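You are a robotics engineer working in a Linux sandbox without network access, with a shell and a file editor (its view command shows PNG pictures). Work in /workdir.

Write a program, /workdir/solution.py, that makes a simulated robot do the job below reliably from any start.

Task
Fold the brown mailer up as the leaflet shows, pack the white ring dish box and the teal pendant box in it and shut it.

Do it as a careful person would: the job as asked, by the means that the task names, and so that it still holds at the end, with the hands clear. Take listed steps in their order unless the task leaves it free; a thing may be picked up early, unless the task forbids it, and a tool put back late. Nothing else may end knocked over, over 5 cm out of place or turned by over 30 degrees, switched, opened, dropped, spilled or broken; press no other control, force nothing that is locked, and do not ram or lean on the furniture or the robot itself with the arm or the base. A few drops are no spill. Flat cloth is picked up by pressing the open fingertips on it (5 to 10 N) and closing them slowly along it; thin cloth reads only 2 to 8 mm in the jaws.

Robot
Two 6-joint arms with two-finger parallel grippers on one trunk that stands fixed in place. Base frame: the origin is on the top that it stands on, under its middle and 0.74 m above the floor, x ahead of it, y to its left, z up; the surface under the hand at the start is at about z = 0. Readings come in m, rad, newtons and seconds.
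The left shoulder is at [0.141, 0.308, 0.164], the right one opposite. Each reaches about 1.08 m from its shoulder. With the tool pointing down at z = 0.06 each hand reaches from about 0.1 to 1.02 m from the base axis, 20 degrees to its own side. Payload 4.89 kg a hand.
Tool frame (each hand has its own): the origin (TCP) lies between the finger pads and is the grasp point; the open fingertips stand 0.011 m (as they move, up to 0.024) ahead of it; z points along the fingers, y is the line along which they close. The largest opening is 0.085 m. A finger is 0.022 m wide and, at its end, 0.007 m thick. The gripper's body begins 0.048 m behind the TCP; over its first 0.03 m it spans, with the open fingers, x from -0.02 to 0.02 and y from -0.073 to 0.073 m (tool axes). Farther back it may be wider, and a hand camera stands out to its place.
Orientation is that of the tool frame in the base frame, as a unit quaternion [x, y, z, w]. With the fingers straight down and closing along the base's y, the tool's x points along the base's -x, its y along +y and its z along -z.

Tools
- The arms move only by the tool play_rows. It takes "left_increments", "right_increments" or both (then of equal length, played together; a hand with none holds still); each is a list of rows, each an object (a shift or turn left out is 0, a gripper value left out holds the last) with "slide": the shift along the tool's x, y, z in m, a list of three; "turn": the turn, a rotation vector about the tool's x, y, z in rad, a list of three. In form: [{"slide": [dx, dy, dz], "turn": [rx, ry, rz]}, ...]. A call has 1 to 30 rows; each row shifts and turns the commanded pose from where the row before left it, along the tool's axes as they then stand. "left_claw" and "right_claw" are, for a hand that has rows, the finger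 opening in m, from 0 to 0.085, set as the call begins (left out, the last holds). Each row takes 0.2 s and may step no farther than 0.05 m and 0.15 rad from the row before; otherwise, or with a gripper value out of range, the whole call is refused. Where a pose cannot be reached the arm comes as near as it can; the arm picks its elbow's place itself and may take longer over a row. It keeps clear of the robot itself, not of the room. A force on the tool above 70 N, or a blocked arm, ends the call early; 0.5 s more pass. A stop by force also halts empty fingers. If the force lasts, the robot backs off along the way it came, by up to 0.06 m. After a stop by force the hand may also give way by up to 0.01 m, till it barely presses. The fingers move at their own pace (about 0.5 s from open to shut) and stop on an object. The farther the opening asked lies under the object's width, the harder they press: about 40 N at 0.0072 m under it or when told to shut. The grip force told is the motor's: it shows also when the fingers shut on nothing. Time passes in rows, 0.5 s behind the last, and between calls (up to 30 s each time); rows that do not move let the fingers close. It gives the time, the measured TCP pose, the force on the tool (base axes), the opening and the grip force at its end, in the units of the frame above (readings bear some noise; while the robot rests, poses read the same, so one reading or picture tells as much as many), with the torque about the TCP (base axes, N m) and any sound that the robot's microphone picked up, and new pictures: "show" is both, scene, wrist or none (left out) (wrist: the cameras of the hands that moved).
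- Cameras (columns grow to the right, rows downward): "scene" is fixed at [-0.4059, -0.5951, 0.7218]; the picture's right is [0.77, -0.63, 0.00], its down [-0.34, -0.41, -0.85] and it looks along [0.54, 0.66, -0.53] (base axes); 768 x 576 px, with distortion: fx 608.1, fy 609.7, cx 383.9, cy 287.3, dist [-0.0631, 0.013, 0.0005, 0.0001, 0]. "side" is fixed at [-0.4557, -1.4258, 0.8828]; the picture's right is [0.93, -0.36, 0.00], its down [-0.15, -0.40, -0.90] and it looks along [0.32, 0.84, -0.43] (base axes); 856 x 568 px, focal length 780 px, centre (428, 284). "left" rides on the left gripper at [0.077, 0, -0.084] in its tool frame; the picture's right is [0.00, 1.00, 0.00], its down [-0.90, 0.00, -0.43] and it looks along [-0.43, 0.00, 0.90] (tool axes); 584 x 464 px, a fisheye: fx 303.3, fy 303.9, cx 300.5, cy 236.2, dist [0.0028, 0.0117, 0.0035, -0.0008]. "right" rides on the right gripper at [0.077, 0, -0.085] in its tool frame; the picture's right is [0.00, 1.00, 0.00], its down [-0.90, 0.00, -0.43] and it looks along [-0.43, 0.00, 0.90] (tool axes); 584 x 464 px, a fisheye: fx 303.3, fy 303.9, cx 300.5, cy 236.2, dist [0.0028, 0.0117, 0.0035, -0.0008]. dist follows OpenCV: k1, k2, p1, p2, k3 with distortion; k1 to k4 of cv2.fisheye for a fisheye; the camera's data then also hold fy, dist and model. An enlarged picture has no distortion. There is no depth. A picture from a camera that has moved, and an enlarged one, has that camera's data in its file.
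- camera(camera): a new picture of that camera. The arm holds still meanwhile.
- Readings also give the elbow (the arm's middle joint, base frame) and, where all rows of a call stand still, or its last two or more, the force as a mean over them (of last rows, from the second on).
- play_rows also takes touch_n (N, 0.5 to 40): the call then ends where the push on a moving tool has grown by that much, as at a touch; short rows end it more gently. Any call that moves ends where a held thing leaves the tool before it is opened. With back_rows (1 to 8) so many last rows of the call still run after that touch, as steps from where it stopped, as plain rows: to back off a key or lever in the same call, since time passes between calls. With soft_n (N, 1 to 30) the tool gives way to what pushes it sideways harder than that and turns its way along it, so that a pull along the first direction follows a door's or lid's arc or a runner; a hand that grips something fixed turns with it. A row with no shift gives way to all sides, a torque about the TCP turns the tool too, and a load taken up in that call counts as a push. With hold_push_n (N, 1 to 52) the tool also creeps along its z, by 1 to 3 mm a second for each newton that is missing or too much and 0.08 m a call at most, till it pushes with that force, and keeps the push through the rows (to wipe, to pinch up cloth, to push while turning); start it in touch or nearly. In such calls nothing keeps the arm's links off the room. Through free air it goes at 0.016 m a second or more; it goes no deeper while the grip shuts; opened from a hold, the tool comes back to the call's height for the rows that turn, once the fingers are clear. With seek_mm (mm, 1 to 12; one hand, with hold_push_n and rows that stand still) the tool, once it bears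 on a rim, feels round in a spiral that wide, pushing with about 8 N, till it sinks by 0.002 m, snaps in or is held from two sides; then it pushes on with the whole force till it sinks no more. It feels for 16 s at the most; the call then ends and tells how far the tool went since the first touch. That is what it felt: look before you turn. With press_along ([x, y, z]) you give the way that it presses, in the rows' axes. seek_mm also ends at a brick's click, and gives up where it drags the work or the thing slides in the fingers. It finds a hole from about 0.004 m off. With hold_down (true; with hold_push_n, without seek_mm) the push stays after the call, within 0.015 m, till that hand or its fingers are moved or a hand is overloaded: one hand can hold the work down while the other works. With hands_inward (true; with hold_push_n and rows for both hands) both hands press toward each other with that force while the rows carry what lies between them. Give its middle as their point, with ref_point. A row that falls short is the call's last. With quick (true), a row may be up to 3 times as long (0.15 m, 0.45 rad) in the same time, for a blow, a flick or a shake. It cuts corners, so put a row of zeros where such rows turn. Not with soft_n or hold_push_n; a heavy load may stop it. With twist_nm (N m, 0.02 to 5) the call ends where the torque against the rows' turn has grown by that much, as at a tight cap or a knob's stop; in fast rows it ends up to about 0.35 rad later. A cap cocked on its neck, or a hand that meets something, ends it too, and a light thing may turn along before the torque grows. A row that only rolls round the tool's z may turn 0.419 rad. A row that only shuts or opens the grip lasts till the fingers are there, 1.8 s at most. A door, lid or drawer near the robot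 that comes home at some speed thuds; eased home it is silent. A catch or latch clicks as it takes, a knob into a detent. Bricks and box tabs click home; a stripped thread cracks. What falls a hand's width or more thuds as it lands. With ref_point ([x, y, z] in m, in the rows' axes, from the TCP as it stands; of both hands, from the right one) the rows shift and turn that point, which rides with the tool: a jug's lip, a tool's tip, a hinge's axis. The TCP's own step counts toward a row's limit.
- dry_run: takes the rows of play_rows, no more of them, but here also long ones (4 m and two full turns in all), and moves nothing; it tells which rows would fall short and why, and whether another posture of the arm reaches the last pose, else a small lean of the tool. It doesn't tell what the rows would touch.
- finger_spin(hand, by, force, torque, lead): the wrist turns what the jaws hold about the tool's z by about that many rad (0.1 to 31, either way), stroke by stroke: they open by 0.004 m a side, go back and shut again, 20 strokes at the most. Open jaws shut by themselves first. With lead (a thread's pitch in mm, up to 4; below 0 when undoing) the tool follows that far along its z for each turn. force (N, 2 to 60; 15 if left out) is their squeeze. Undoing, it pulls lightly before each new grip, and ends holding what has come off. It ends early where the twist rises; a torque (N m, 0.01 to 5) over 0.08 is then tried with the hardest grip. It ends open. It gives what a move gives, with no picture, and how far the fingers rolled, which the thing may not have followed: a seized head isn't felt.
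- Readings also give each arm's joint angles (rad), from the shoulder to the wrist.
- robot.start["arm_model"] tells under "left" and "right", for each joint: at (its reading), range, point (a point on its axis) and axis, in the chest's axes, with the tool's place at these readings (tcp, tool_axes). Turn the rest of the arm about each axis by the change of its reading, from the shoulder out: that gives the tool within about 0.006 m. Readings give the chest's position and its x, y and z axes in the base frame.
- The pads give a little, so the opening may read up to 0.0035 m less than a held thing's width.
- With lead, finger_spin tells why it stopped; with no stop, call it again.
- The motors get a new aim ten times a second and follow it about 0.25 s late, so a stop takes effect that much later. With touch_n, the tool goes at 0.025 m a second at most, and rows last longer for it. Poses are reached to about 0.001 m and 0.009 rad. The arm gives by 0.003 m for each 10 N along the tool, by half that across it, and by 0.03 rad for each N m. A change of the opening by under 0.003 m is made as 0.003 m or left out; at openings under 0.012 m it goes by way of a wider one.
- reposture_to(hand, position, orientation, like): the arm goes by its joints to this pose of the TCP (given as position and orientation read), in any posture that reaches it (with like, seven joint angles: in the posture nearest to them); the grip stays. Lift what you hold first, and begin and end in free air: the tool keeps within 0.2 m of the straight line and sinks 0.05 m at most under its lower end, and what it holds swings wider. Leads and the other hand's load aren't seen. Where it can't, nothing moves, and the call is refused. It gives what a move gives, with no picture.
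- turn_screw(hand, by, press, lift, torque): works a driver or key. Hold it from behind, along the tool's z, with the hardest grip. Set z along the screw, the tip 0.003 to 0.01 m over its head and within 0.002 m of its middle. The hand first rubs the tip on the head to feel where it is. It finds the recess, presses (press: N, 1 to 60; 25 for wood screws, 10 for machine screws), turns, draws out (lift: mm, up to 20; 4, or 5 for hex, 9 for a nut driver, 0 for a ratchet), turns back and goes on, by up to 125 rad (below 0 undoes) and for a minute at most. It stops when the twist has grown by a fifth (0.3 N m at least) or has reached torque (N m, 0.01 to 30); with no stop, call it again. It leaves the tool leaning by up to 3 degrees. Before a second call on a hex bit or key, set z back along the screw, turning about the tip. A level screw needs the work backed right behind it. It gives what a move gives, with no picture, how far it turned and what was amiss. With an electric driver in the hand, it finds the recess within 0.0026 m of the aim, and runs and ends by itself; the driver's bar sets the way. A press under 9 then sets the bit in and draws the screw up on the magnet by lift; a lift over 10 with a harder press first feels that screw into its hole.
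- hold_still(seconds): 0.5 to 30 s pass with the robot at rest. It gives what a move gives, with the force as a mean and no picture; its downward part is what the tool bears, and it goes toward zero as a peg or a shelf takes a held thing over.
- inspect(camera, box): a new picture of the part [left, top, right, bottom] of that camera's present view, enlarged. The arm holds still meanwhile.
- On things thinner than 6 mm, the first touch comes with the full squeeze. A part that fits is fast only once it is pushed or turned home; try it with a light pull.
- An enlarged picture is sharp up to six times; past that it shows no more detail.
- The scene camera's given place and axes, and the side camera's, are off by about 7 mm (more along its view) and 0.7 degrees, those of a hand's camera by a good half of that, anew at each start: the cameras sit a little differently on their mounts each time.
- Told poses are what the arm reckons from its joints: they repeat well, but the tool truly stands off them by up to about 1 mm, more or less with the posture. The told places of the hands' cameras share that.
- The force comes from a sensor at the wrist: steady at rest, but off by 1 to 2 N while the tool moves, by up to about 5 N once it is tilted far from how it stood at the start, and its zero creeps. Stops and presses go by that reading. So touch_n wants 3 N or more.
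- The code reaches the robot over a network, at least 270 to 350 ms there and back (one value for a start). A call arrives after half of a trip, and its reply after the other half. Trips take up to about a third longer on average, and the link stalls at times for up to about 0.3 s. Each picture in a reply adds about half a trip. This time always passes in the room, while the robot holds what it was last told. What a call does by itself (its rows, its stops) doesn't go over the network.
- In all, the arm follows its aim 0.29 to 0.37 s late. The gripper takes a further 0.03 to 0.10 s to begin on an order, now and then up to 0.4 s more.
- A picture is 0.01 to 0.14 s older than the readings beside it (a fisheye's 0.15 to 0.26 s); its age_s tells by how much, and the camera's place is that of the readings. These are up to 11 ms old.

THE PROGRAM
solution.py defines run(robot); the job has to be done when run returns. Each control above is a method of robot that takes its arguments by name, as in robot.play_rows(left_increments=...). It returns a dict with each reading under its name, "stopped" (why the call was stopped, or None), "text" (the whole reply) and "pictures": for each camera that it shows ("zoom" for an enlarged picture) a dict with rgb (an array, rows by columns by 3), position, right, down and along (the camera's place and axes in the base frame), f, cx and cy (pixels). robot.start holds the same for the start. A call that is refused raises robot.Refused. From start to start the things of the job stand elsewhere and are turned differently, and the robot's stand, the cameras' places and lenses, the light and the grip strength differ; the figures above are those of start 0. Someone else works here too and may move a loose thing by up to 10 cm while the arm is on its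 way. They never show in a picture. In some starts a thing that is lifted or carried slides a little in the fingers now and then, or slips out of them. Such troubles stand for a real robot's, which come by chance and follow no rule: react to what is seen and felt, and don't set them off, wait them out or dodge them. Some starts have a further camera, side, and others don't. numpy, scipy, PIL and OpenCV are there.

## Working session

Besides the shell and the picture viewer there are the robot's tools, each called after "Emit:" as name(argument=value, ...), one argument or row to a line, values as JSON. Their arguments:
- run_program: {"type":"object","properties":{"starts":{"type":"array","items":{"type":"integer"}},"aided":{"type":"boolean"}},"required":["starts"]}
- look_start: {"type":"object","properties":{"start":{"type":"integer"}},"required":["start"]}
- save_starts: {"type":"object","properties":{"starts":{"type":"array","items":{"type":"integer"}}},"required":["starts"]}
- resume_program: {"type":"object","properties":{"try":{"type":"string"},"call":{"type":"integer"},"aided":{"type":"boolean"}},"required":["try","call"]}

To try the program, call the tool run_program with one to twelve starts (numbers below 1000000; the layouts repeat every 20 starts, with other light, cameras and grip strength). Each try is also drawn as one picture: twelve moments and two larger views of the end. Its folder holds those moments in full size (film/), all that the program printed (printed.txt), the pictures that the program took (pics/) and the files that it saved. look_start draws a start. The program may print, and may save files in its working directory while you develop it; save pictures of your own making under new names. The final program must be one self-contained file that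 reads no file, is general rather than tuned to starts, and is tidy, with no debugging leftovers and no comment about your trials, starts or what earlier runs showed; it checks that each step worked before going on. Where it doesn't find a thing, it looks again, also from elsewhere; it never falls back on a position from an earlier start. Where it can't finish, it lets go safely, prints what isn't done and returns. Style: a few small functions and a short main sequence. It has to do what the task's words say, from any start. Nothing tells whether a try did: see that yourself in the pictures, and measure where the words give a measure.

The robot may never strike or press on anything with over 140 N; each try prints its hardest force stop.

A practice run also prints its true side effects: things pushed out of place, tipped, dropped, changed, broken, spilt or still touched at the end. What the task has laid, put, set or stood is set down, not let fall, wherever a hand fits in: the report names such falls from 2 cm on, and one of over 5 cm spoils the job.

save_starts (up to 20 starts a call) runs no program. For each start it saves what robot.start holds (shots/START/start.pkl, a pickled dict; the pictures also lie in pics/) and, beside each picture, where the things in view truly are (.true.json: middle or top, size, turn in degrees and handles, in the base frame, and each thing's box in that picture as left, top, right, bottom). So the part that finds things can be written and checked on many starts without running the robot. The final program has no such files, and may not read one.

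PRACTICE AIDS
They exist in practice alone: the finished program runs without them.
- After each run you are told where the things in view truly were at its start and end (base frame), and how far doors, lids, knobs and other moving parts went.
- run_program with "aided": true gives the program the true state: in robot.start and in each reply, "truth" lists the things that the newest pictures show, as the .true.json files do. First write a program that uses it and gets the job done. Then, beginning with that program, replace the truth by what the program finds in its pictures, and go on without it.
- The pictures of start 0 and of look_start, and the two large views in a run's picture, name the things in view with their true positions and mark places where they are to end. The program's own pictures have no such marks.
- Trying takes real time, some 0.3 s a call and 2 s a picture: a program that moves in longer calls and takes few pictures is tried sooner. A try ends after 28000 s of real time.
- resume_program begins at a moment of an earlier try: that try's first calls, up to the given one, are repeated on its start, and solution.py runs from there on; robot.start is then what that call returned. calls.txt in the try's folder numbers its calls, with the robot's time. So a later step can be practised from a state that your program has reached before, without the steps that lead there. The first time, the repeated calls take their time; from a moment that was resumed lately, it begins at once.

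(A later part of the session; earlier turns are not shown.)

```bash
cd /workdir && cat dev/see.py dev/lay.py dev/e9.py dev/e12.py dev/e13.py dev/dbg.py; cat mk nt last
```

```text
TABLE_COLOUR = np.float32([1.04, 1.0, 1.39])
CELL = 0.004
GRID = np.stack(np.meshgrid(np.arange(-0.5, 0.8, CELL), np.arange(-1.0, 1.0, CELL), [0.0], indexing="ij"), -1)[:, :, 0]


def grown(mask, by):
    return cv2.distanceTransform(np.uint8(~mask), cv2.DIST_L2, 3) <= by


class Picture:
    """A hand camera's picture, balanced on the colour of the table and sorted by what each pixel shows."""

    def __init__(self, hand, shot, mount):
        self.hand, self.shot, self.mount = hand, shot, mount
        rgb = cv2.GaussianBlur(np.float32(shot["rgb"]), (0, 0), 0.8)
        r, g, b = cv2.split(rgb)
        purple = (b - g) / (g + 20) * (r > 0.85 * g)
        r, g, b = cv2.split(rgb * TABLE_COLOUR / np.median(rgb[purple >= 0.5 * np.percentile(purple, 98)], axis=0))
        self.table = (b > 1.2 * g + 0.03) & (r > 0.88 * g)
        card = (r > 1.28 * b + 0.03) & (r > 1.08 * g)
        teal = (g > 1.25 * r + 0.03) & (b < 1.1 * g)
        white = (g > 0.9) & (abs(r - b) < 0.16 * g) & ~teal
        self.shows = {"card": card, "teal": teal, "white": white}
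        thing = ~self.table & ~card & (g > 0.45)
        self.rims = {"card": (grown(card, 2), b - 0.66 * r), **dict.fromkeys(("teal", "white"), (grown(thing, 2), np.maximum(b - g, 0)))}

    def camera(self, error=0.0):
        told, off = np.array([self.shot[k] for k in ("right", "down", "along")]).T, self.mount + error
        return self.shot["position"] + told @ off[:3], told @ Rot.from_rotvec(off[3:]).as_matrix()

    def project(self, points, error=0.0):
        position, axes = self.camera(error)
        d, shot = (points - position) @ axes, self.shot
        radius = np.linalg.norm(d[..., :2], axis=-1, keepdims=True) + 1e-12
        angle = np.arctan2(radius, d[..., 2:])
        bent = angle * np.polyval([*shot["dist"][::-1], 1], np.minimum(angle, 1.3) ** 2)
        return d[..., :2] / radius * bent * (shot["f"], shot["fy"]) + (shot["cx"], shot["cy"])

    def cover(self, slabs):
        """The pixels that these slabs would cover."""
        mask = np.zeros(self.table.shape, np.uint8)
        for slab in np.split(np.int32(16 * self.project(np.vstack(slabs))), np.cumsum([len(s) for s in slabs[:-1]])):
            for share in np.linspace(0, 1, 2 + np.abs(slab[:, 1] - slab[:, 0]).max() // 48):
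                cv2.fillPoly(mask, [np.int32(slab[:, 0] + share * (slab[:, 1] - slab[:, 0]))], 1, shift=4)
        return mask > 0

    def outline(self, slabs, colour, reach, error):
        """Matches the slabs' outline to the picture: which points, across which way, and how many pixels off."""
        inside, outside = self.rims[colour]
        pixels = self.project(np.vstack(slabs), error)
        ends = [self.project(np.vstack([np.roll(s[:, 0], k, 0) for s in slabs]), error) for k in (1, -1)]
        normal = (ends[1] - ends[0]) @ [[0, 1], [-1, 0]]
        normal = np.vstack([normal, -normal]) / np.tile(np.linalg.norm(normal, axis=1) + 1e-9, 2)[:, None]
        index = np.tile(np.arange(len(pixels)), 2)
        face = np.einsum("nfk,nk->nf", pixels[index], normal).argmax(1)
        steps = np.arange(-reach - 2, reach + 3)
        probes = pixels[index, face][:, None] + steps[:, None] * normal[:, None]
        bare = sample(self.cover(slabs), probes[:, reach + 4:reach + 6 + reach // 3]).max(1) < 0.5
        profile = sample(outside, probes)
        rise = profile[:, 2:] - profile[:, :-2]
        score = np.minimum(rise[:, 1:-1], 0.15 + 0.2 * rise[:, 1:-1]) * sample(inside, probes[:, :-4]) * (1 - 0.3 * abs(steps[2:-2]) / reach)
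        best, rows = score.argmax(1), np.arange(len(score))
        before, peak, after = (rise[rows, best + k] for k in range(3))
        keep = bare & (score.max(1) > 0.09) & (peak >= before) & (peak > after)
        off = best - reach + 0.5 * (after - before) / np.maximum(2 * peak - before - after, 1e-6)
        return (index[keep], face[keep]), normal[keep], off[keep]


def sample(image, pixels):
    return cv2.remap(np.float32(image), np.float32(pixels), None, cv2.INTER_LINEAR)


def slab(corners, thickness, step=6.0):
    """Points round an outline, on the lower and the upper face of a plate."""
    corners = np.array(corners, float)
    rim = np.vstack([np.linspace(a, b, int(np.hypot(*(b - a)) / step) + 1, endpoint=False) for a, b in zip(corners, np.roll(corners, -1, 0))])
    return np.stack([np.c_[rim, np.full(len(rim), z)] for z in (0, thickness)], 1)


def oblong(length, near, far):
    return [(-length / 2, near), (length / 2, near), (length / 2, far), (-length / 2, far)]


PLATES = {name: slab(panel[3], CARD) for name, panel in PANELS.items()}
BOXES = {"white": (108, 54, 20), "teal": (52, 52, 18)}
LEAFLET = [slab(oblong(420, 0, 323), 2, 12) @ rot(55).T, slab(oblong(420, 0, 190), 2, 12)]


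def mailer_slabs(place, angles):
    frame = Frame(*place)
    return [frame.point(PLATES[name] @ R.T + t) for name, (R, t) in fold(angles).items()]


def box_slabs(colour, place, floor=0):
    length, width, height = BOXES[colour]
    return [Frame(*place).point(slab(oblong(length, -width / 2, width / 2), height, 3) + (0, 0, floor))]


def leaflet_slabs(place):
    return [Frame(*place).point(part) for part in LEAFLET]


def plan_view(pictures, layer, z=0.0):
    """For each cell of the level z, the mean of a layer over the pictures, and how many of them show the cell."""
    total, count = 0.0, 1e-3
    for picture in pictures:
        pixels = picture.project(GRID + (0, 0, z))
        total, count = total + sample(layer(picture), pixels), count + sample(picture.table | sum(picture.shows.values(), False).astype(bool), pixels)
    return total / np.maximum(count, 1)


def footprint(slabs, origin, size):
    mask = np.zeros(size, np.uint8)
    for part in slabs:
        cv2.fillPoly(mask, [np.int32(np.round((part[:, 0, :2] - origin) / CELL))[:, ::-1]], 1)
    return mask > 0


def best_match(slabs_at, inside, outside, turn):
    """The place where a footprint has most of `inside` within it and most of `outside` round it, and that score."""
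    half = int(max(np.linalg.norm(part[..., :2], axis=-1).max() for part in slabs_at((0, 0, 0))) / CELL) + 6
    found = []
    for yaw in np.arange(0, turn, 4.0):
        body = footprint(slabs_at((0, 0, yaw)), -half * CELL, (2 * half + 1,) * 2)
        bands = body & grown(~body, 6), grown(body, 4) & ~body
        score = sum(cv2.filter2D(np.float32(layer), -1, band / (2.0 * band.sum())) for layer, band in zip((inside, outside), bands))
        found.append((score.max(), *GRID.reshape(-1, 3)[score.argmax(), :2], yaw))
    return np.array(max(found)[1:]), max(found)[0]


class Sight:
    """Fits shapes to the hand cameras' pictures, and learns on the way how these cameras sit on their mounts."""

    def __init__(self):
        self.mounts = np.zeros((2, 6))
        self.sureness = np.diag(np.tile([0.004] * 3 + [0.007] * 3, 2) ** -2.0)

    def picture(self, hand, shot):
        return Picture(hand, shot, self.mounts[HANDS.index(hand)])

    def fit(self, pictures, slabs_at, colour, guess, spread, reaches=(16, 10, 6, 4, 3), learn=False):
        """Moves a shape's numbers from the guess till its outline lies on the pictures'. Gives them and their uncertainty."""
        n, m = len(guess), len(guess) + 12
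        start = np.r_[guess, np.zeros(12 + 6 * len(pictures))]
        prior = np.diag(np.r_[spread, np.ones(12), np.tile([0.0004] * 3 + [0.0012] * 3, len(pictures))] ** -2.0)
        prior[n:m, n:m], x = self.sureness, start.copy()
        for reach in reaches:
            slabs, rows, offs = slabs_at(x[:n]), [], []
            points = np.vstack(slabs)
            motion = np.stack([(np.vstack(slabs_at(x[:n] + d)) - points) / 1e-4 for d in 1e-4 * np.eye(n)], -1)
            for i, picture in enumerate(pictures):
                mount, own = (slice(k, k + 6) for k in (n + 6 * HANDS.index(picture.hand), m + 6 * i))
                error = x[mount] + x[own]
                which, normal, off = picture.outline(slabs, colour, reach, error)
                seen, (position, axes) = points[which], picture.camera(error)
                slope = np.einsum("njk,nk->nj", picture.project(seen[:, None] + 1e-5 * np.eye(3), error) - picture.project(seen[:, None], error), normal) / 1e-5
                J = np.zeros((len(off), len(x)))
                J[:, :n] = np.einsum("nj,njp->np", slope, motion[which])
                J[:, mount] = J[:, own] = -np.c_[slope @ axes, np.cross(seen - position, slope) @ axes]
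                rows.append(J)
                offs.append(off)
            J, off, step = np.vstack(rows), np.concatenate(offs), np.zeros(len(x))
            for tolerance in reach * np.array([1, 0.5, 0.25, 0.25]):
                weight = 0.5 / (1 + ((off - J @ step) / tolerance) ** 2) ** 2
                covariance = np.linalg.inv(prior + J.T * weight @ J)
                step = covariance @ (J.T * weight @ off + prior @ (start - x))
            x += step
        self.debug = off - J @ step, x
        if learn:
            self.mounts += x[n:m].reshape(2, 6)
            self.sureness = np.linalg.inv(covariance[n:m, n:m])
        return x[:n], np.sqrt(np.diag(covariance)[:n])

LAYS = {0: {'white': (0.228, -0.122, 6.0), 'teal': (0.301, -0.309, -127.0), 'leaf': (0.381, 0.18, -90.0), 'M': (0.001, 0.211, -82.0)}, 1: {'white': (0.221, -0.137, -73.0), 'teal': (0.042, -0.185, 106.0), 'leaf': (0.462, 0.022, -95.0), 'M': (0.107, 0.17, -126.0)}, 2: {'white': (0.385, -0.321, 115.0), 'teal': (0.137, -0.196, 88.0), 'leaf': (0.499, 0.065, -82.0), 'M': (0.085, 0.219, -72.0)}, 3: {'white': (0.032, -0.194, 59.0), 'teal': (0.358, -0.012, -120.0), 'leaf': (0.495, 0.316, -93.0), 'M': (0.115, 0.229, -62.0)}, 4: {'white': (0.184, -0.086, -138.0), 'teal': (0.152, -0.259, 124.0), 'leaf': (0.467, 0.12, -79.0), 'M': (0.044, 0.194, -98.0)}, 5: {'white': (0.218, -0.168, -153.0), 'teal': (0.179, -0.281, -60.0), 'leaf': (0.508, 0.22, -99.0), 'M': (0.113, 0.191, -111.0)}, 6: {'white': (0.327, -0.124, 128.0), 'teal': (0.064, -0.136, 58.0), 'leaf': (0.484, 0.227, -96.0), 'M': (0.042, 0.173, -101.0)}, 7: {'white': (0.065, 0.104, -21.0), 'teal': (0.217, 0.274, 43.0), 'M': (0.147, -0.157, 90.0)}, 8: {'white': (0.1, 0.116, 164.0), 'teal': (0.237, 0.143, -63.0), 'M': (0.242, -0.167, 91.0)}, 9: {'white': (0.44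, -0.16, 83.0), 'teal': (0.201, -0.141, -114.0), 'leaf': (0.53, 0.244, -82.0), 'M': (0.072, 0.168, -104.0)}, 10: {'white': (0.219, 0.303, -162.0), 'teal': (0.053, 0.253, -48.0), 'M': (0.255, -0.167, 125.0)}, 11: {'white': (0.254, -0.11, -175.0), 'teal': (0.198, -0.328, 79.0), 'leaf': (0.496, 0.142, -75.0), 'M': (0.062, 0.203, -81.0)}, 12: {'white': (0.253, -0.147, 117.0), 'teal': (0.017, -0.192, -16.0), 'leaf': (0.441, 0.072, -86.0), 'M': (0.055, 0.204, -58.0)}, 13: {'white': (0.001, 0.235, -6.0), 'teal': (0.287, 0.221, 100.0), 'M': (0.174, -0.248, 63.0)}, 14: {'white': (0.083, -0.263, -2.0), 'teal': (0.161, -0.094, -26.0), 'leaf': (0.416, 0.256, -75.0), 'M': (0.047, 0.175, -95.0)}, 15: {'white': (0.153, -0.697, -24.0), 'teal': (0.295, -0.612, -174.0), 'leaf': (0.454, -0.239, -86.0), 'M': (0.099, -0.203, -121.0)}, 16: {'white': (0.358, -0.023, 103.0), 'teal': (0.153, -0.145, -168.0), 'leaf': (0.507, 0.288, -86.0), 'M': (0.116, 0.208, -75.0)}, 17: {'white': (0.138, 0.108, -53.0), 'teal': (0.067, 0.216, 106.0), 'M': (0.243, -0.191, 87.0)}, 18: {'white': (0.287, -0.287, -153.0), 'teal': (0.277, -0.028, -46.0), 'leaf': (0.502, 0.249, -77.0), 'M': (0.039, 0.185, -73.0)}, 19: {'white': (0.34, -0.127, -95.0), 'teal': (0.284, -0.259, 1.0), 'leaf': (0.52, 0.223, -77.0), 'M': (0.109, 0.189, -107.0)}}

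def layout(robot):
    M = truth(robot.start)["M"]
    return min(LAYS.values(), key=lambda d: np.hypot(d["M"][0] - M[0], d["M"][1] - M[1]) + abs(d["M"][2] - M[3]) / 300)

def foot_of(L):
    if "leaf" in L:
        x, y, yaw = L["leaf"]
        return (x + 0.0965 * sin(yaw), y - 0.0965 * cos(yaw), yaw)

def first_place(fr, foot):
    if foot is None: return np.array((0.24, -0.09, 0))
    y = 0.145 * fr.side
    x = min(foot[0] + (yy - foot[1]) / np.tan(np.radians(foot[2])) for yy in (y - 0.06, y + 0.06))
    return np.array((min(x - 0.31, 0.1), y, -90))

def locate(arms, side):
    M = truth(arms.robot.newest).get("M") or truth(arms.robot.camera(camera="scene"))["M"]
    return Frame(M[0], M[1], M[3], side)

def run(robot):
    arms = begin(robot)
    try:
        main(arms, robot)
    except Failed as e:
        print("FAILED", e); say(arms, "failed")

def fixed_of(foot):
    return np.vstack([POLE, leaflet_shape(*foot), [100.58, 0, 0.3, 100]]) if foot else np.vstack([POLE, leaflet_shape(-0.06, -0.3, 90), [-100.36, 0, 0.3, 100]])

def to_station(arms, s, foot):
    fr = locate(arms, s)
    first = first_place(fr, foot)
    creased = set()
    while "front" not in creased:
        bend = max(bends("front") + ([] if creased else bends("tuck")), key=lambda b: b.margin(fr, first, arms.fixed) + 0.015 * (b.flap == "front"))
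        note(bend.flap, bend.worker, bend.spot, bend.hand, round(1000 * bend.margin(fr, first, arms.fixed)))
        drag(arms, bend_up(arms, fr, bend, False), bend, first)
        creased.add(bend.flap)
        fr = locate(arms, s)
    bend = max(bends("tuck", [s], headings=[0]), key=lambda b: b.margin(fr, fr.place, arms.fixed) - abs(b.hand[1][0]) / 2000)
    note(bend.flap, bend.worker, bend.spot, bend.hand, round(1000 * bend.margin(fr, first, arms.fixed)))
    return raise_lid(arms, bend_up(arms, fr, bend, "tuck" in creased), bend, (0.222, -0.115 * s, -90))

def main(arms, robot):
    L = layout(robot); foot = foot_of(L)
    s = 1 if L["M"][1] > 0 else -1
    arms.fixed = fixed_of(foot)
    arms.go({h: [(np.r_[arms.aim[h][0][:2], 0.38], arms.aim[h][1]), ready(h)] for h in HANDS})
    if L["white"][1] > -0.5:
        hand = "right" if foot else "left"
        parks = ((0.47, -0.29, -90), (0.38, -0.39, -90)) if foot else ((-0.15, 0.22, 90), (-0.04, 0.15, 90))
        for n, size, turns, park in (("white", (.108, .054, .02), (0, 180), parks[0]), ("teal", (.052, .052, .018), (0, 90, 180, 270), parks[1])):
            p = L[n]
            t = max(turns, key=lambda t: room({hand: ((np.r_[p[:2], 0.025], tool(p[2] + t)), OPEN)}, arms.fixed))
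            arms.travel(hand, (np.r_[p[:2], 0.07], tool(p[2] + t)), claw=OPEN, show="wrist")
            q = truth(arms.last)[n]; note(p, q)
            carry(arms, hand, size, (*q[:2], q[3] + t), park)
        arms.travel(hand, ready(hand))
    to_station(arms, s, foot)
    overfold_walls(arms, locate(arms, s))

def main(arms, robot):
    arms.fixed = fixed_of(foot_of(LAYS[0]))
    frame = Frame(0.205, -0.117, -89.4, -1)
    square_wall(arms, frame, -1)
    arms.move("left", frame.pose((165, 0, 130), -90, (20, 0)))
    square_wall(arms, frame, 1)
    arms.move("left", frame.pose((190, 0, 110), -90, (10, 0)))
    raise_side(arms, frame)
    roll_side(arms, frame)
    seat_tabs(arms, frame)
    arms.move("left", on_side(frame, 80), on_side(frame, 80), on_side(frame), claw=0.035)
    arms.move("left", *[on_side(frame)] * 3, claw=0)
    arms.move("right", on_base(frame, -90), frame.pose((-100, -30, 150), -90))
    goal = (0.205, 0.118, -90)
    arms.move("left", *[on_side(f) for f in glide(frame, goal)], on_side(moved(frame, goal), 30), step=0.025, show="wrist")
    fl, fr = Frame(*goal, -1), Frame(*goal, 1)
    say(arms, "station B", fr)
    fold_side(arms, fr, False)
    arms.move("right", fl.pose((-150, -10, 110), -90), fl.pose((-260, -10, 130), -90, (-10, 0)))
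    goal = (0.215, 0, -90)
    arms.move("left", *[on_side(f) for f in glide(fl, goal)], on_side(moved(fl, goal), 30), step=0.025, show="wrist")
    fl, fr = Frame(*goal, -1), Frame(*goal, 1)
    say(arms, "centre", fr)
    fold_wing(arms, fr, 62)
    hold_top(arms, fr)
    arms.move("left", on_side(fl, 30), on_side(fl, 85), on_side(fl, 115, 170), claw=0.03, show="wrist")
    say(arms, "let go", fl)
    fold_wing(arms, fl, 62)
    hold_top(arms, fl)
    arms.move("right", on_top(fr, -20), fr.pose((170, -30, 120), 0, (10, 0)))
    for size, park, floor in (((.108, .054, .02), (0.47, -0.29, -90), 3), ((.052, .052, .018), (0.381, -0.39, -90), 23)):
        arms.travel("right", (np.r_[park[:2], 0.08], tool(park[2])), height=0.11, claw=OPEN)
        pack(arms, fr, size, park, floor)
    shut_lid(arms, fr, 85)
    arms.move("left", on_top(fl, -60))
    arms.wait(10)
    say(arms, "end", fr)

def mirrored(hand, x, y, z, heading, lean=(0, 0)):
    s = 1 if hand == "left" else -1
    return np.array([x, s * y, z]), tool(s * heading, (lean[0], s * lean[1]))

SURVEY = ((0.38, 0.62, 0.36, 180), (0.3, 0.72, 0.36, 110), (0.4, 0.3, 0.36, 60), (0.17, 0.12, 0.36, 60), (0.3, 0.15, 0.36, 180))

def main(arms, robot):
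    L = layout(robot); foot = foot_of(L)
    arms.fixed = fixed_of(foot)
    arms.go({h: [(np.r_[arms.aim[h][0][:2], 0.38], arms.aim[h][1])] for h in HANDS})
    shots = []
    for spot in SURVEY:
        arms.go({h: [mirrored(h, *spot)] for h in HANDS}, show="wrist")
        shots.append(arms.last)
    M = L["M"]
    for h in HANDS:
        arms.travel(OTHER[h], ready(OTHER[h]), height=0.3)
        for z, heading in ((0.2, 60), (0.1, 120), (0.2, 200)):
            poses = [(np.array([M[0] + dx, M[1] + dy, z]), mirrored(h, 0, 0, 0, heading)[1]) for dx, dy in sorted(product(np.arange(-0.2, 0.21, 0.04), repeat=2), key=np.linalg.norm)]
            pose = next(p for p in poses if room({h: (p, OPEN)}, arms.fixed) > 0.035)
            arms.travel(h, pose, height=0.1, show="wrist")
            shots.append(arms.last)
            shots.append(robot.camera(camera=h))
    pickle.dump(shots, open("shots.pkl", "wb"))

import pickle, time
np.set_printoptions(precision=3, suppress=True, linewidth=200)

def note(*a):
    with open("notes.txt", "a") as f:
        print(*a, file=f)

SHORT = {"front wall": "F", "back wall": "B", "lid": "L", "tuck flap": "T"}
def truth(r):
    out = {}
    for t in r.get("truth") or []:
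        n = t["name"].replace("brown mailer ", "")
        if "now" in t:
            out[SHORT.get(n) or "".join(w[0] for w in n.split())] = t["now"]
        elif n == "brown mailer":
            out["M"] = (*t["centre"], t["yaw"], t.get("tilt"))
        elif n.startswith(("white", "teal")):
            out[n.split()[0]] = (*t["centre"], t["yaw"], t.get("tilt"))
    return out

class Spy:
    """Logs every call."""
    def __init__(self, robot, n0=0):
        self._r, self.start, self.Refused, self.log, self.n, self.arms = robot, robot.start, robot.Refused, {}, n0, None
        self.newest = robot.start
    def __getattr__(self, name):
        def call(**kw):
            r = getattr(self._r, name)(**kw)
            self.n += 1
            self.newest = r
            self.log[self.n] = dict(name=name, r={k: v for k, v in r.items() if k != "pictures"}, aim=dict(self.arms.aim) if self.arms else None)
            pickle.dump(self.log, open("log.pkl", "wb"))
            if r.get("stopped"): note("  STOPPED", self.n, r["stopped"])
            return r
        return call

def say(arms, tag, fr=None, keys=None):
    L = arms.last
    r = arms.robot.newest
    s = " ".join(f"{k}={v}" for k, v in sorted(truth(r).items()) if (k in keys if keys else (k == "M" or not isinstance(v, tuple) and abs(v) > 2.5)))
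    extra = [f"{k}:{str(v)[:90]}" for k, v in L.items() if not k.startswith(("left_", "right_", "chest", "left joints", "right joints", "stopped in")) and k not in ("text", "t", "truth", "pictures", "arm_model") and v]
    A = fr.axes if fr else np.eye(3)
    f = lambda h: np.round(arms.force(h) @ A).astype(int)
    e = lambda h: round(1000 * float(np.linalg.norm(arms.pose(h)[0] - arms.aim[h][0])), 1)
    note(f"#{arms.robot.n} {tag} t={L['t']} L{f('left')}e{e('left')} R{f('right')}e{e('right')}", s, *extra)

def begin(robot):
    spy = Spy(robot, RESUME["n"] if RESUME else 0)
    arms = spy.arms = Arms(spy)
    if RESUME:
        arms.aim = {h: (np.array(p), np.array(R)) for h, (p, R) in RESUME["aim"].items()}
    return arms

def snap(arms, p, r=0.15, cam="side"):
    pic = dict(CAMS[cam]) if RESUME else arms.robot.start["pictures"][cam]
    if RESUME: pic["rgb"] = np.zeros(pic["shape"])
    return zoom_at(arms.robot, pic, cam, p, r)
#!/usr/bin/env python3
"""mk [-r try call] files... -> solution.py"""
import sys, pickle, os, py_compile, numpy as np
os.chdir('/workdir')
a = sys.argv[1:]
head = "RESUME = None\n"
if a[0] == '-r':
    t, n = a[1], int(a[2]); a = a[3:]
    log = pickle.load(open(f'runs/{t}/log.pkl', 'rb'))
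    aim = {h: (p.tolist(), R.tolist()) for h, (p, R) in log[n]['aim'].items()}
    head = f"RESUME = {dict(n=n, aim=aim, state=log[n].get('state'))!r}\n"
    f = f"shots/{t.split('start')[1].split('_')[0]}/start.pkl"
    if os.path.exists(f):
        pics = pickle.load(open(f, 'rb'))['pictures']
        cams = {c: {**{k: (np.asarray(v).tolist()) for k, v in p.items() if k != 'rgb'}, 'shape': p['rgb'].shape} for c, p in pics.items() if c in ('scene', 'side')}
        head += f"CAMS = {cams!r}\n"
open('solution.py', 'w').write(head + "".join(open(f if '/' in f else f'dev/{f}.py').read() for f in a))
py_compile.compile('solution.py', doraise=True)
#!/bin/bash
# notes of a run, showing only angles that changed
python3 - "${1:-$(/workdir/last)}" <<'PY'
import sys,re
seen={}
for line in open(sys.argv[1]+'/notes.txt'):
    def sub(m):
        k,v=m[1],m[2]
        old=seen.get(k)
        if old is not None and (v==old or (k not in('M','white','teal') and abs(float(v)-float(old))<1.2)): return ''
        seen[k]=v; return m[0].replace(', ',',')
    print(re.sub(r' (?!t=)(\w+)=(\([^)]*\)|-?[\d.]+)',sub,line.rstrip()).replace('  ',' ')[:230])
PY
#!/bin/bash
ls -d /workdir/runs/* | sort -V | tail -${1:-1} | head -1
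```

```bash
cd /workdir && cat dev/t1.py dev/data.py dev/mock.py dev/m1.py dev/m6.py; tail -40 solution.py
```

```text
from data import *
exec(open('/workdir/dev/see.py').read())
ims=[]
for s in map(int,sys.argv[1:]):
    t0=time.time()
    S=Sight(); shots=[load(f) for f in sorted(glob.glob(f'/workdir/runs/039_start{s}/pics/0*t.png')) if '000_' not in f]
    if s==1: shots=shots[:-1]
    P=[S.picture(p['hand'],p) for p in shots]; V=P[:10]
    table=plan_view(V,lambda p:p.table); card=plan_view(V,lambda p:p.shows['card'])
    g,sc=best_match(lambda p:mailer_slabs(p,{}),card-table,table-card,360)
    err=lambda x,k,m=360: np.round(np.r_[(x[:2]-k[:2])*1000,(x[2]-k[2]+m/2)%m-m/2],1) if k else np.round(x,3)
    x,sd=S.fit(V,lambda p:mailer_slabs(p,{}),'card',g,(0.02,0.02,5),learn=True)
    print(s,'blank',round(sc,2),err(g,LAYS[s]['M']),err(x,LAYS[s]['M']),np.round(sd*[1000,1000,1],2),len(S.debug[0]),np.round(np.percentile(S.debug[0],[10,50,90]),2))
    print('   mounts',np.round(S.mounts*1000,1).tolist(),np.round(1000*np.sqrt(np.diag(np.linalg.inv(S.sureness))),1))
    S2=Sight(); S2.fit([S2.picture(p['hand'],p) for p in shots],lambda p:mailer_slabs(p,{}),'card',g,(0.02,0.02,5),learn=True); print('   all   ',np.round(S2.mounts*1000,1).tolist())
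    table=plan_view(V,lambda p:p.table); white=plan_view(V,lambda p:p.shows['white'])
    g,sc=best_match(lambda p:[Frame(*p).point(slab(oblong(420,0,190),2))],white-table,table,180)
    print('   leaf',round(sc,2),g,foot_of(LAYS[s]))
    ground=plan_view(V,lambda p:p.table|p.shows['card'],0.019)
    for c in BOXES:
        own=plan_view(V,lambda p:p.shows[c],0.019)
        g,sc=best_match(lambda p:box_slabs(c,p),own-ground,ground,180)
        x,sd=S.fit(V,lambda p:box_slabs(c,p),c,g,(0.02,0.02,10),(6,4,3))
        m=180 if c=='white' else 90
        print('  ',c,round(sc,2),err(g,LAYS[s][c],m),err(x,LAYS[s][c],m),np.round(sd*[1000,1000,1],2))
    ims.append(255*np.dstack([card,white,table]))
    print('   t',round(time.time()-t0,1))
save(tile(ims,3))
import sys; sys.path.insert(0,'/workdir/dev')
from m1 import *
import json, glob, os
def load(f):
    f=f.replace('.png','')
    p=json.load(open(f+'.json')); p={k:(np.array(v) if isinstance(v,list) else v) for k,v in p.items()}
    p['rgb']=np.array(Image.open(f+'.png').convert('RGB')); p['hand']=f.split('_')[-1]; p['file']=f; return p
def save(im,f='/workdir/tmp/a.png'): Image.fromarray(np.clip(im,0,255).astype('uint8')).save(f)
def tile(ims,cols):
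    ims=list(ims)+[ims[0]*0]*(-len(ims)%cols)
    return np.vstack([np.hstack(ims[i:i+cols]) for i in range(0,len(ims),cols)])
exec(open('/workdir/dev/dbg.py').read().split('class Spy')[0].replace('def note','def _note'))
LONG={'F':'front','B':'back','L':'lid','T':'tuck',**{a+k:n+m for a,m in (('r','+'),('l','-')) for k,n in (('fe','front ear'),('be','back ear'),('lw','wing'),('ow','outer'),('wt','top'),('iw','inner'))}}
def moment(run,n):
    log=pickle.load(open(f'/workdir/runs/{run}/log.pkl','rb')); T={}
    for k in sorted(log):
        if k<=n: T.update(truth(log[k]['r']))
    r=log[n]['r']; shots=[]
    for h in HANDS:
        R=Rot.from_quat(r[h+'_orientation']).as_matrix(); c=r[h+'_position']+R@[0.077,0,-0.0845]
        fs=[(np.linalg.norm(json.load(open(f))['position']-c),f) for f in glob.glob(f'/workdir/runs/{run}/pics/*_{h}.json')]
        if fs and min(fs)[0]<0.002: shots.append(load(min(fs)[1][:-5]))
    return shots,np.array([T['M'][0],T['M'][1],T['M'][3]]),{LONG[k]:v for k,v in T.items() if k in LONG}
"""Offline clearance model."""
import numpy as np, cv2, pickle
from scipy.spatial import cKDTree
from scipy.spatial.distance import cdist
from PIL import Image
exec(open('/workdir/dev/motion.py').read())
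exec(open('/workdir/dev/card.py').read())
exec(open('/workdir/dev/room.py').read())
np.set_printoptions(precision=3, suppress=True, linewidth=200)
Z=np.array([0,0,1.])
def arm_points(hand,p,R):
    s=1 if hand=='right' else -1
    b=np.r_[ARM_BASE[hand],0.164]
    W=p-0.242*R[:,2]; d=(W-b)[:2]; r=np.hypot(*d)
    az=bearing(d)-s*np.degrees(np.arcsin(min(1,0.134/r)))
    f=np.array([cos(az),sin(az),0]); n=s*np.array([-sin(az),cos(az),0])
    a=-s*np.cross(n,R[:,2]); a/=np.linalg.norm(a)
    V=W-0.1*a; U=V-0.127*n
    x,z=(U-b)@f,(U-b)[2]; D=np.hypot(x,z)
    e=np.arctan2(z,x)+np.arccos(np.clip((0.425**2+D*D-0.392**2)/(2*0.425*D),-1,1))
    E=b+0.425*(np.cos(e)*f+np.sin(e)*Z)
    q4=np.pi-np.arccos(np.clip((0.425**2+0.392**2-D*D)/(2*.425*.392),-1,1))
    q7=np.degrees(np.arctan2(R[:,1]@a,-R[:,0]@a))
    return dict(b=b,f=f,n=n,a=a,W=W,V=V,U=U,E=E,r=r,q7=q7,q4=q4,az=az,z=R[:,2])
def caps(hand,p,R):
    k=arm_points(hand,p,R); b,n,E,U,V,W,z,a=[k[x] for x in 'b n E U V W z a'.split()]
    return k,[('base',b-0.1*Z,b+0.02*Z,0.062),('shoulder',b+0.04*n,b+0.158*n,0.06),('upper',b+0.138*n,E+0.138*n,0.05),('elbow',E+0.027*n,E+0.147*n,0.058),
      ('fore',E+0.007*n,U,0.04),('w1',U-0.02*n,U+0.12*n,0.04),('w2',V-0.02*a,W,0.04),('w3',W-0.02*z,W+0.1*z,0.04)]
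def spheres(cs):
    P=[];r=[];nm=[]
    for name,a,b,rad in cs:
        n=max(2,int(np.linalg.norm(np.array(a)-b)/0.015)); P.append(np.linspace(a,b,n)); r+=[rad]*n; nm+=[name]*n
    return np.vstack(P),np.array(r),nm
def hull_pts(a,b,step=0.004):
    """lofted box between two rectangles (x0,x1,y0,y1,z)"""
    a,b=np.array(a,float)/1000,np.array(b,float)/1000; out=[]
    n=max(2,int(np.abs(a-b).max()/step)+1)
    for i,t in enumerate(np.linspace(0,1,n)):
        x0,x1,y0,y1,z=a+(b-a)*t
        xs=np.linspace(x0,x1,max(2,int(abs(x1-x0)/step)+1)); ys=np.linspace(y0,y1,max(2,int(abs(y1-y0)/step)+1))
        X,Y=np.meshgrid(xs,ys); m=np.ones(X.shape,bool)
        if 0<i<n-1: m[1:-1,1:-1]=False
        out.append(np.c_[X[m],Y[m],np.full(m.sum(),z)])
    return np.vstack(out)
_g={}
def gripper(w):
    w=round(w,3)
    if w in _g: return _g[w]
    t=tip_ahead(w)*1000; h=w*500
    th=np.arcsin(0.037/0.0575)-np.arcsin((w/2-0.0057)/0.0575)
    dy=30.6+31.5*np.cos(th)+3.75*np.sin(th); dz=54.9+31.5*np.sin(th)-3.75*np.cos(th)-138.6
    parts=[]
    for s in (1,-1):
        parts+=[('pad',hull_pts((-11,11,s*h,s*(h+7.5),t),(-11,11,s*h,s*(h+7.5),t-37.5),0.003)),
          ('follower',hull_pts((-7.5,7.5,s*(h+6),s*(h+12.5),t-6),(-13.5,13.5,s*(h+3),s*(h+31),t-50),0.003)),
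          ('coupler',hull_pts((-13.5,13.5,s*(h+20),s*(h+31),t-50),(-13.5,13.5,s*(dy-6),s*(dy+6.5),dz))),
          ('link',hull_pts((-19.5,19.5,s*(h+2),s*(h+13),t-55),(-19.5,19.5,s*7,s*19,-78))),
          ('driver',hull_pts((-13,13,s*(dy-6),s*(dy+6),dz),(-13,13,s*25,s*37,-90)))]
    parts+=[('body',hull_pts((-30,30,-37,37,-65),(-37.5,37.5,-37.5,37.5,-101),0.006)),
       ('cyl',np.array([[0.04*cos(a),0.04*sin(a),z] for a in range(0,360,10) for z in np.arange(-0.1,-0.3,-0.007)])),
       ('camera',hull_pts((65,98,-14,14,-84),(65,98,-14,14,-118),0.005)),('strut',hull_pts((70,80,-5,5,-105),(30,40,-5,5,-130),0.005)),
       ('back',hull_pts((-55,-30,-20,20,-84),(-55,-30,-20,20,-124),0.005))]
    _g[w]=np.vstack([p for _,p in parts]),np.array(sum([[n]*len(p) for n,p in parts],[]))
    return _g[w]
MPOLE=spheres([('pole',(0,0,0.1),(-0.17,0,0.9),0.02),('foot',(0,0,0.0),(0,0,0.05),0.05),('plate',(-0.1,0.02,0.09),(0.062,0.022,0.09),0.012),('plate',(-0.1,-0.02,0.09),(0.062,-0.022,0.09),0.012)])
def clear(poses,widths,leaf=None):
    out={};S={};G={}
    for h,(p,R) in poses.items():
        k,cs=caps(h,p,R); S[h]=spheres(cs); g,nm=gripper(widths[h]); G[h]=(p+g@R.T,np.zeros(len(g)),nm)
        out[h[0]+' reach']=(k['r']-0.19,''); out[h[0]+' q7']=((175-abs(k['q7']))/1000,''); out[h[0]+' elbow']=((2.785-k['q4'])*0.4,'')
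        d=dist(cat(G[h],spheres(cs[6:])),spheres(cs[:3])); out[h[0]+' self']=(d[0]-0.02,d[1])
        d=dist(cat(G[h],S[h]),MPOLE); out[h[0]+' pole']=(d[0]+0.005,d[1])
        if leaf is not None:
            P,r,nm=cat(G[h],S[h]); d=leaf.query(P,distance_upper_bound=0.1)[0]-r; i=d.argmin(); out[h[0]+' leaf']=(d[i],nm[i])
    if len(poses)==2:
        d,i=cKDTree(G['left'][0]).query(G['right'][0][::2],distance_upper_bound=0.04); j=d.argmin()
        out['arms']=min(dist(cat(G['left'],S['left']),S['right']),dist(S['left'],G['right']),(d[j],G['left'][2][min(i[j],len(G['left'][2])-1)]+'/'+G['right'][2][2*j]))
    return out
def cat(a,b): return np.vstack([a[0],b[0]]),np.r_[a[1],b[1]],list(a[2])+list(b[2])
def dist(a,b):
    D=cdist(a[0],b[0])-a[1][:,None]-b[1]; i,j=np.unravel_index(D.argmin(),D.shape); return D[i,j],a[2][i]+'/'+b[2][j]
def leaflet(cx,cy,yaw):
    a,t=np.meshgrid(np.linspace(-.21,.21,60),np.linspace(0,1,50))
    P=np.c_[a.ravel(),-0.0965+0.185*t.ravel(),0.265*t.ravel()]
    return cKDTree(P@rot(z=yaw).T+[cx,cy,0])
def show(c,lim=0.04): return "  ".join(f"{k} {v[0]*1000:.0f} {v[1]}" for k,v in sorted(c.items(),key=lambda kv:kv[1][0]) if v[0]<lim)

class Mock:
    """Plays rows without physics and prints the tightest clearances of each call."""
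    class Refused(Exception): pass
    def __init__(self,poses,leaf=None,lim=0.02,verbose=True):
        self.P=dict(poses); self.w={h:OPEN for h in HANDS}; self.leaf=leaf; self.t=0; self.n=0; self.lim=lim; self.verbose=verbose; self.worst={}
        self.start=self.newest=self.read()
    def read(self):
        r=dict(stopped=None,t=round(self.t,1),text='',pictures={})
        for h,(p,R) in self.P.items():
            r.update({h+'_position':p,h+'_orientation':Rot.from_matrix(R).as_quat(),h+'_contact_force':[0,0,0],h+'_grip_width':self.w[h]})
        return r
    def hold_still(self,seconds): self.t+=seconds+.4; return self.read()
    def camera(self,camera): return self.read()
    def play_rows(self,**k):
        import traceback
        rows={h:k[h+'_increments'] for h in HANDS if h+'_increments' in k}; worst={}
        for h in rows: self.w[h]=k.get(h+'_claw',self.w[h])
        n=len(next(iter(rows.values()))); self.t+=0.2*n+0.95; self.n+=1
        for i in range(n):
            for h in rows:
                p,R=self.P[h]; r=rows[h][i]; self.P[h]=(p+R@r['slide'],R@Rot.from_rotvec(r['turn']).as_matrix())
            for key,v in clear(self.P,self.w,self.leaf).items():
                if key not in worst or v[0]<worst[key][0]: worst[key]=(v[0],f"{v[1]}@{i+1}/{n}")
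        where=[f"{f.name}:{f.lineno}" for f in traceback.extract_stack() if f.name not in('<module>','go','move','play_rows')]
        for key,v in worst.items():
            if key not in self.worst or v[0]<self.worst[key][0]: self.worst[key]=(v[0],v[1]+' '+where[-1])
        if self.verbose and show(worst,self.lim): print(f"  t={self.t:.0f}",'>'.join(where[-2:]),'|',show(worst,self.lim))
        return self.read()

_pp={}
for n,(par,out,cr,ol) in PANELS.items():
    ol=np.array(ol,'f'); g=np.array([(u,v) for u in np.arange(ol[:,0].min(),ol[:,0].max(),3.) for v in np.arange(ol[:,1].min(),ol[:,1].max(),3.) if cv2.pointPolygonTest(ol,(float(u),float(v)),False)>0])
    e=np.vstack([np.linspace(a,b,max(2,int(np.linalg.norm(a-b)/2))) for a,b in zip(ol,np.roll(ol,1,0))])
    g=np.vstack([g,e]); _pp[n]=np.c_[g,np.full(len(g),1.5)]
def card_pts(fr,ang):
    return {n:fr.point(_pp[n]@R.T+t) for n,(R,t) in fold(ang).items()}
def card_clear(fr,ang,hand,pose,w,lim=8,skip=()):
    g,nm=gripper(w); P=pose[0]+g@pose[1].T; T=cKDTree(P); S=spheres(caps(hand,*pose)[1]); out={}
    for n,Q in card_pts(fr,ang).items():
        if n in skip: continue
        d,i=T.query(Q,distance_upper_bound=0.04); j=d.argmin(); best=(d[j]*1000-1.5,nm[min(i[j],len(nm)-1)],Q[j])
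        D=cdist(Q[::7],S[0])-S[1]; a,b=np.unravel_index(D.argmin(),D.shape)
        if D[a,b]*1000-1.5<best[0] and Q[7*a][2]>0.004: best=(D[a,b]*1000-1.5,S[2][b],Q[7*a])
        if best[0]<lim: out[n]=(round(best[0],1),str(best[1]),np.round((best[2]-fr.origin)@fr.axes*1000).astype(int).tolist())
    return out
def draw(fr,ang,hands,f='/workdir/tmp/a.png',views=((0,0),(90,0),(0,90),(35,30)),sc=1.1,size=(620,520),ret=False):
    ims=[]
    P=[];C=[]
    for k,(n,Q) in enumerate(card_pts(fr,ang).items()): P.append(Q); C.append(np.tile([170+40*(k%3),130+25*(k%4),70+30*(k%2)],(len(Q),1)))
    for h,(pose,w) in hands.items():
        g=pose[0]+gripper(w)[0]@pose[1].T; P.append(g); C.append(np.tile([90,160,255] if h=='left' else [90,255,120],(len(g),1)))
    P=(np.vstack(P)-fr.origin)@fr.axes*1000; C=np.vstack(C)
    for az,el in views:
        r=np.array([cos(az),sin(az),0]); fw=np.array([-sin(az)*cos(el),cos(az)*cos(el),-sin(el)]); up=np.cross(r,fw)
        d=P@fw; o=np.argsort(-d); im=np.zeros((size[1],size[0],3),'uint8')
        x=(size[0]/2+sc*P@r).astype(int); y=(size[1]*(0.92-0.42*sin(el))-sc*P@up).astype(int); sh=np.clip(0.8-d/500,0.35,1.1)
        for i in o: cv2.circle(im,(int(x[i]),int(y[i])),2,np.clip(C[i]*sh[i],0,255).tolist(),-1)
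        ims.append(im)
    if ret: return ims
    Image.fromarray(np.vstack([np.hstack(ims[i:i+2]) for i in range(0,len(ims),2)])).save(f)
import sys,time; sys.path.insert(0,'/workdir/dev')
from mock import *
exec(open('/workdir/dev/steps.py').read())
exec(open('/workdir/dev/lay.py').read())
say=note=snap=lambda *a,**k:None
def setup(s,**k):
    L=LAYS[s]; foot=foot_of(L)
    arms=Arms(Mock({h:ready(h) for h in HANDS},leaflet(*L['leaf']) if foot else None,**k)); arms.fixed=fixed_of(foot)
    return arms,Frame(*L['M'],1 if L['M'][1]>0 else -1),foot
if __name__=='__main__':
    for s in map(int,sys.argv[1:]):
      try:
        t0=time.time()
        arms,fr,foot=setup(s,lim=0.011); th=arms.fixed
        it=iter([fr]+[moved(fr,first_place(fr,foot))]*3); locate=lambda *a:next(it); note=lambda *a:print('  ',*a) if len(a)>3 else 0
        print(s); fr=to_station(arms,fr.side,foot); overfold_walls(arms,moved(fr,fr.place-[0.013,0,0]))
        print('   t',round(arms.robot.t),round(time.time()-t0))
      except Failed as e: print('   FAILED',e)
"""m6.py TRY CALL eN start : mock a resumed main"""
from m1 import *
exec(open('/workdir/dev/dbg.py').read().split('class Spy')[0].replace('def note','def _note'))
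t,n,e,s=sys.argv[1],int(sys.argv[2]),sys.argv[3],int(sys.argv[1].split('start')[1])%20
L=pickle.load(open(f'/workdir/runs/{t}/log.pkl','rb'))[n]
exec(open(f'/workdir/dev/{e}.py').read())
M=truth(L['r']).get('M')
locate=lambda arms,side: Frame(M[0],M[1],M[3],side)
lay=LAYS[s]; mk=Mock(L['aim'],leaflet(*lay['leaf']) if 'leaf' in lay else None,lim=0.015)
mk.w={h:L['r'][h+'_grip_width'] for h in HANDS}; mk.start=mk.read()
main(Arms(mk),mk); print('t',round(mk.t),'calls',mk.n)
        print("FAILED", e); say(arms, "failed")

def fixed_of(foot):
    return np.vstack([POLE, leaflet_shape(*foot), [100.58, 0, 0.3, 100]]) if foot else np.vstack([POLE, leaflet_shape(-0.06, -0.3, 90), [-100.36, 0, 0.3, 100]])

def to_station(arms, s, foot):
    fr = locate(arms, s)
    first = first_place(fr, foot)
    creased = set()
    while "front" not in creased:
        bend = max(bends("front") + ([] if creased else bends("tuck")), key=lambda b: b.margin(fr, first, arms.fixed) + 0.015 * (b.flap == "front"))
        note(bend.flap, bend.worker, bend.spot, bend.hand, round(1000 * bend.margin(fr, first, arms.fixed)))
        drag(arms, bend_up(arms, fr, bend, False), bend, first)
        creased.add(bend.flap)
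        fr = locate(arms, s)
    bend = max(bends("tuck", [s], headings=[0]), key=lambda b: b.margin(fr, fr.place, arms.fixed) - abs(b.hand[1][0]) / 2000)
    note(bend.flap, bend.worker, bend.spot, bend.hand, round(1000 * bend.margin(fr, first, arms.fixed)))
    return raise_lid(arms, bend_up(arms, fr, bend, "tuck" in creased), bend, (0.222, -0.115 * s, -90))

def main(arms, robot):
    rng = np.random.default_rng(1)
    arms.go({h: [(np.r_[arms.aim[h][0][:2], 0.38], arms.aim[h][1]), ready(h)] for h in HANDS})
    out = []
    for lp, rp in ((ready("left"), ((0.25, -0.02, 0.2), tool(-90))),
                   (((0.25, 0.15, 0.06), tool(90, (0, 15))), ((0.25, -0.15, 0.2), tool(180))),
                   (((0.12, 0.15, 0.06), tool(180, (-22, 0))), ((0.4, -0.05, 0.1), tool(-90, (6, 0)))),
                   (((0.25, -0.1, 0.06), tool(180)), ((0.5, -0.1, 0.15), tool(180, (10, 0))))):
        arms.travel("right", ready("right"), height=0.3)
        arms.travel("left", (np.array(lp[0]), lp[1]), height=0.1)
        arms.travel("right", (np.array(rp[0]), rp[1]), height=0.1)
        S = np.vstack(arm_shape("left", arms.aim["left"], OPEN)[:3])
        p0, R0 = arms.aim["right"]
        for k in range(30):
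            target = S[rng.integers(4, len(S)), :3] + rng.normal(0, 0.03, 3) - [0, 0, rng.uniform(0, 0.25)]
            target[2] = max(target[2], 0.02)
            spin = rng.normal(0, 1, 3) * [0.25, 0.25, 0.7]
            way = [(p0 + (target - p0) * t, R0 @ Rot.from_rotvec(spin * t).as_matrix()) for t in np.linspace(0, 1, 31)]
            rows = [{"slide": (a[1].T @ (b[0] - a[0])).tolist(), "turn": (spin / 30).tolist()} for a, b in zip(way, way[1:])]
            out.append((arms.aim["left"], way, robot.dry_run(right_increments=rows)["text"]))
        pickle.dump(out, open("probe.pkl", "wb"))
```

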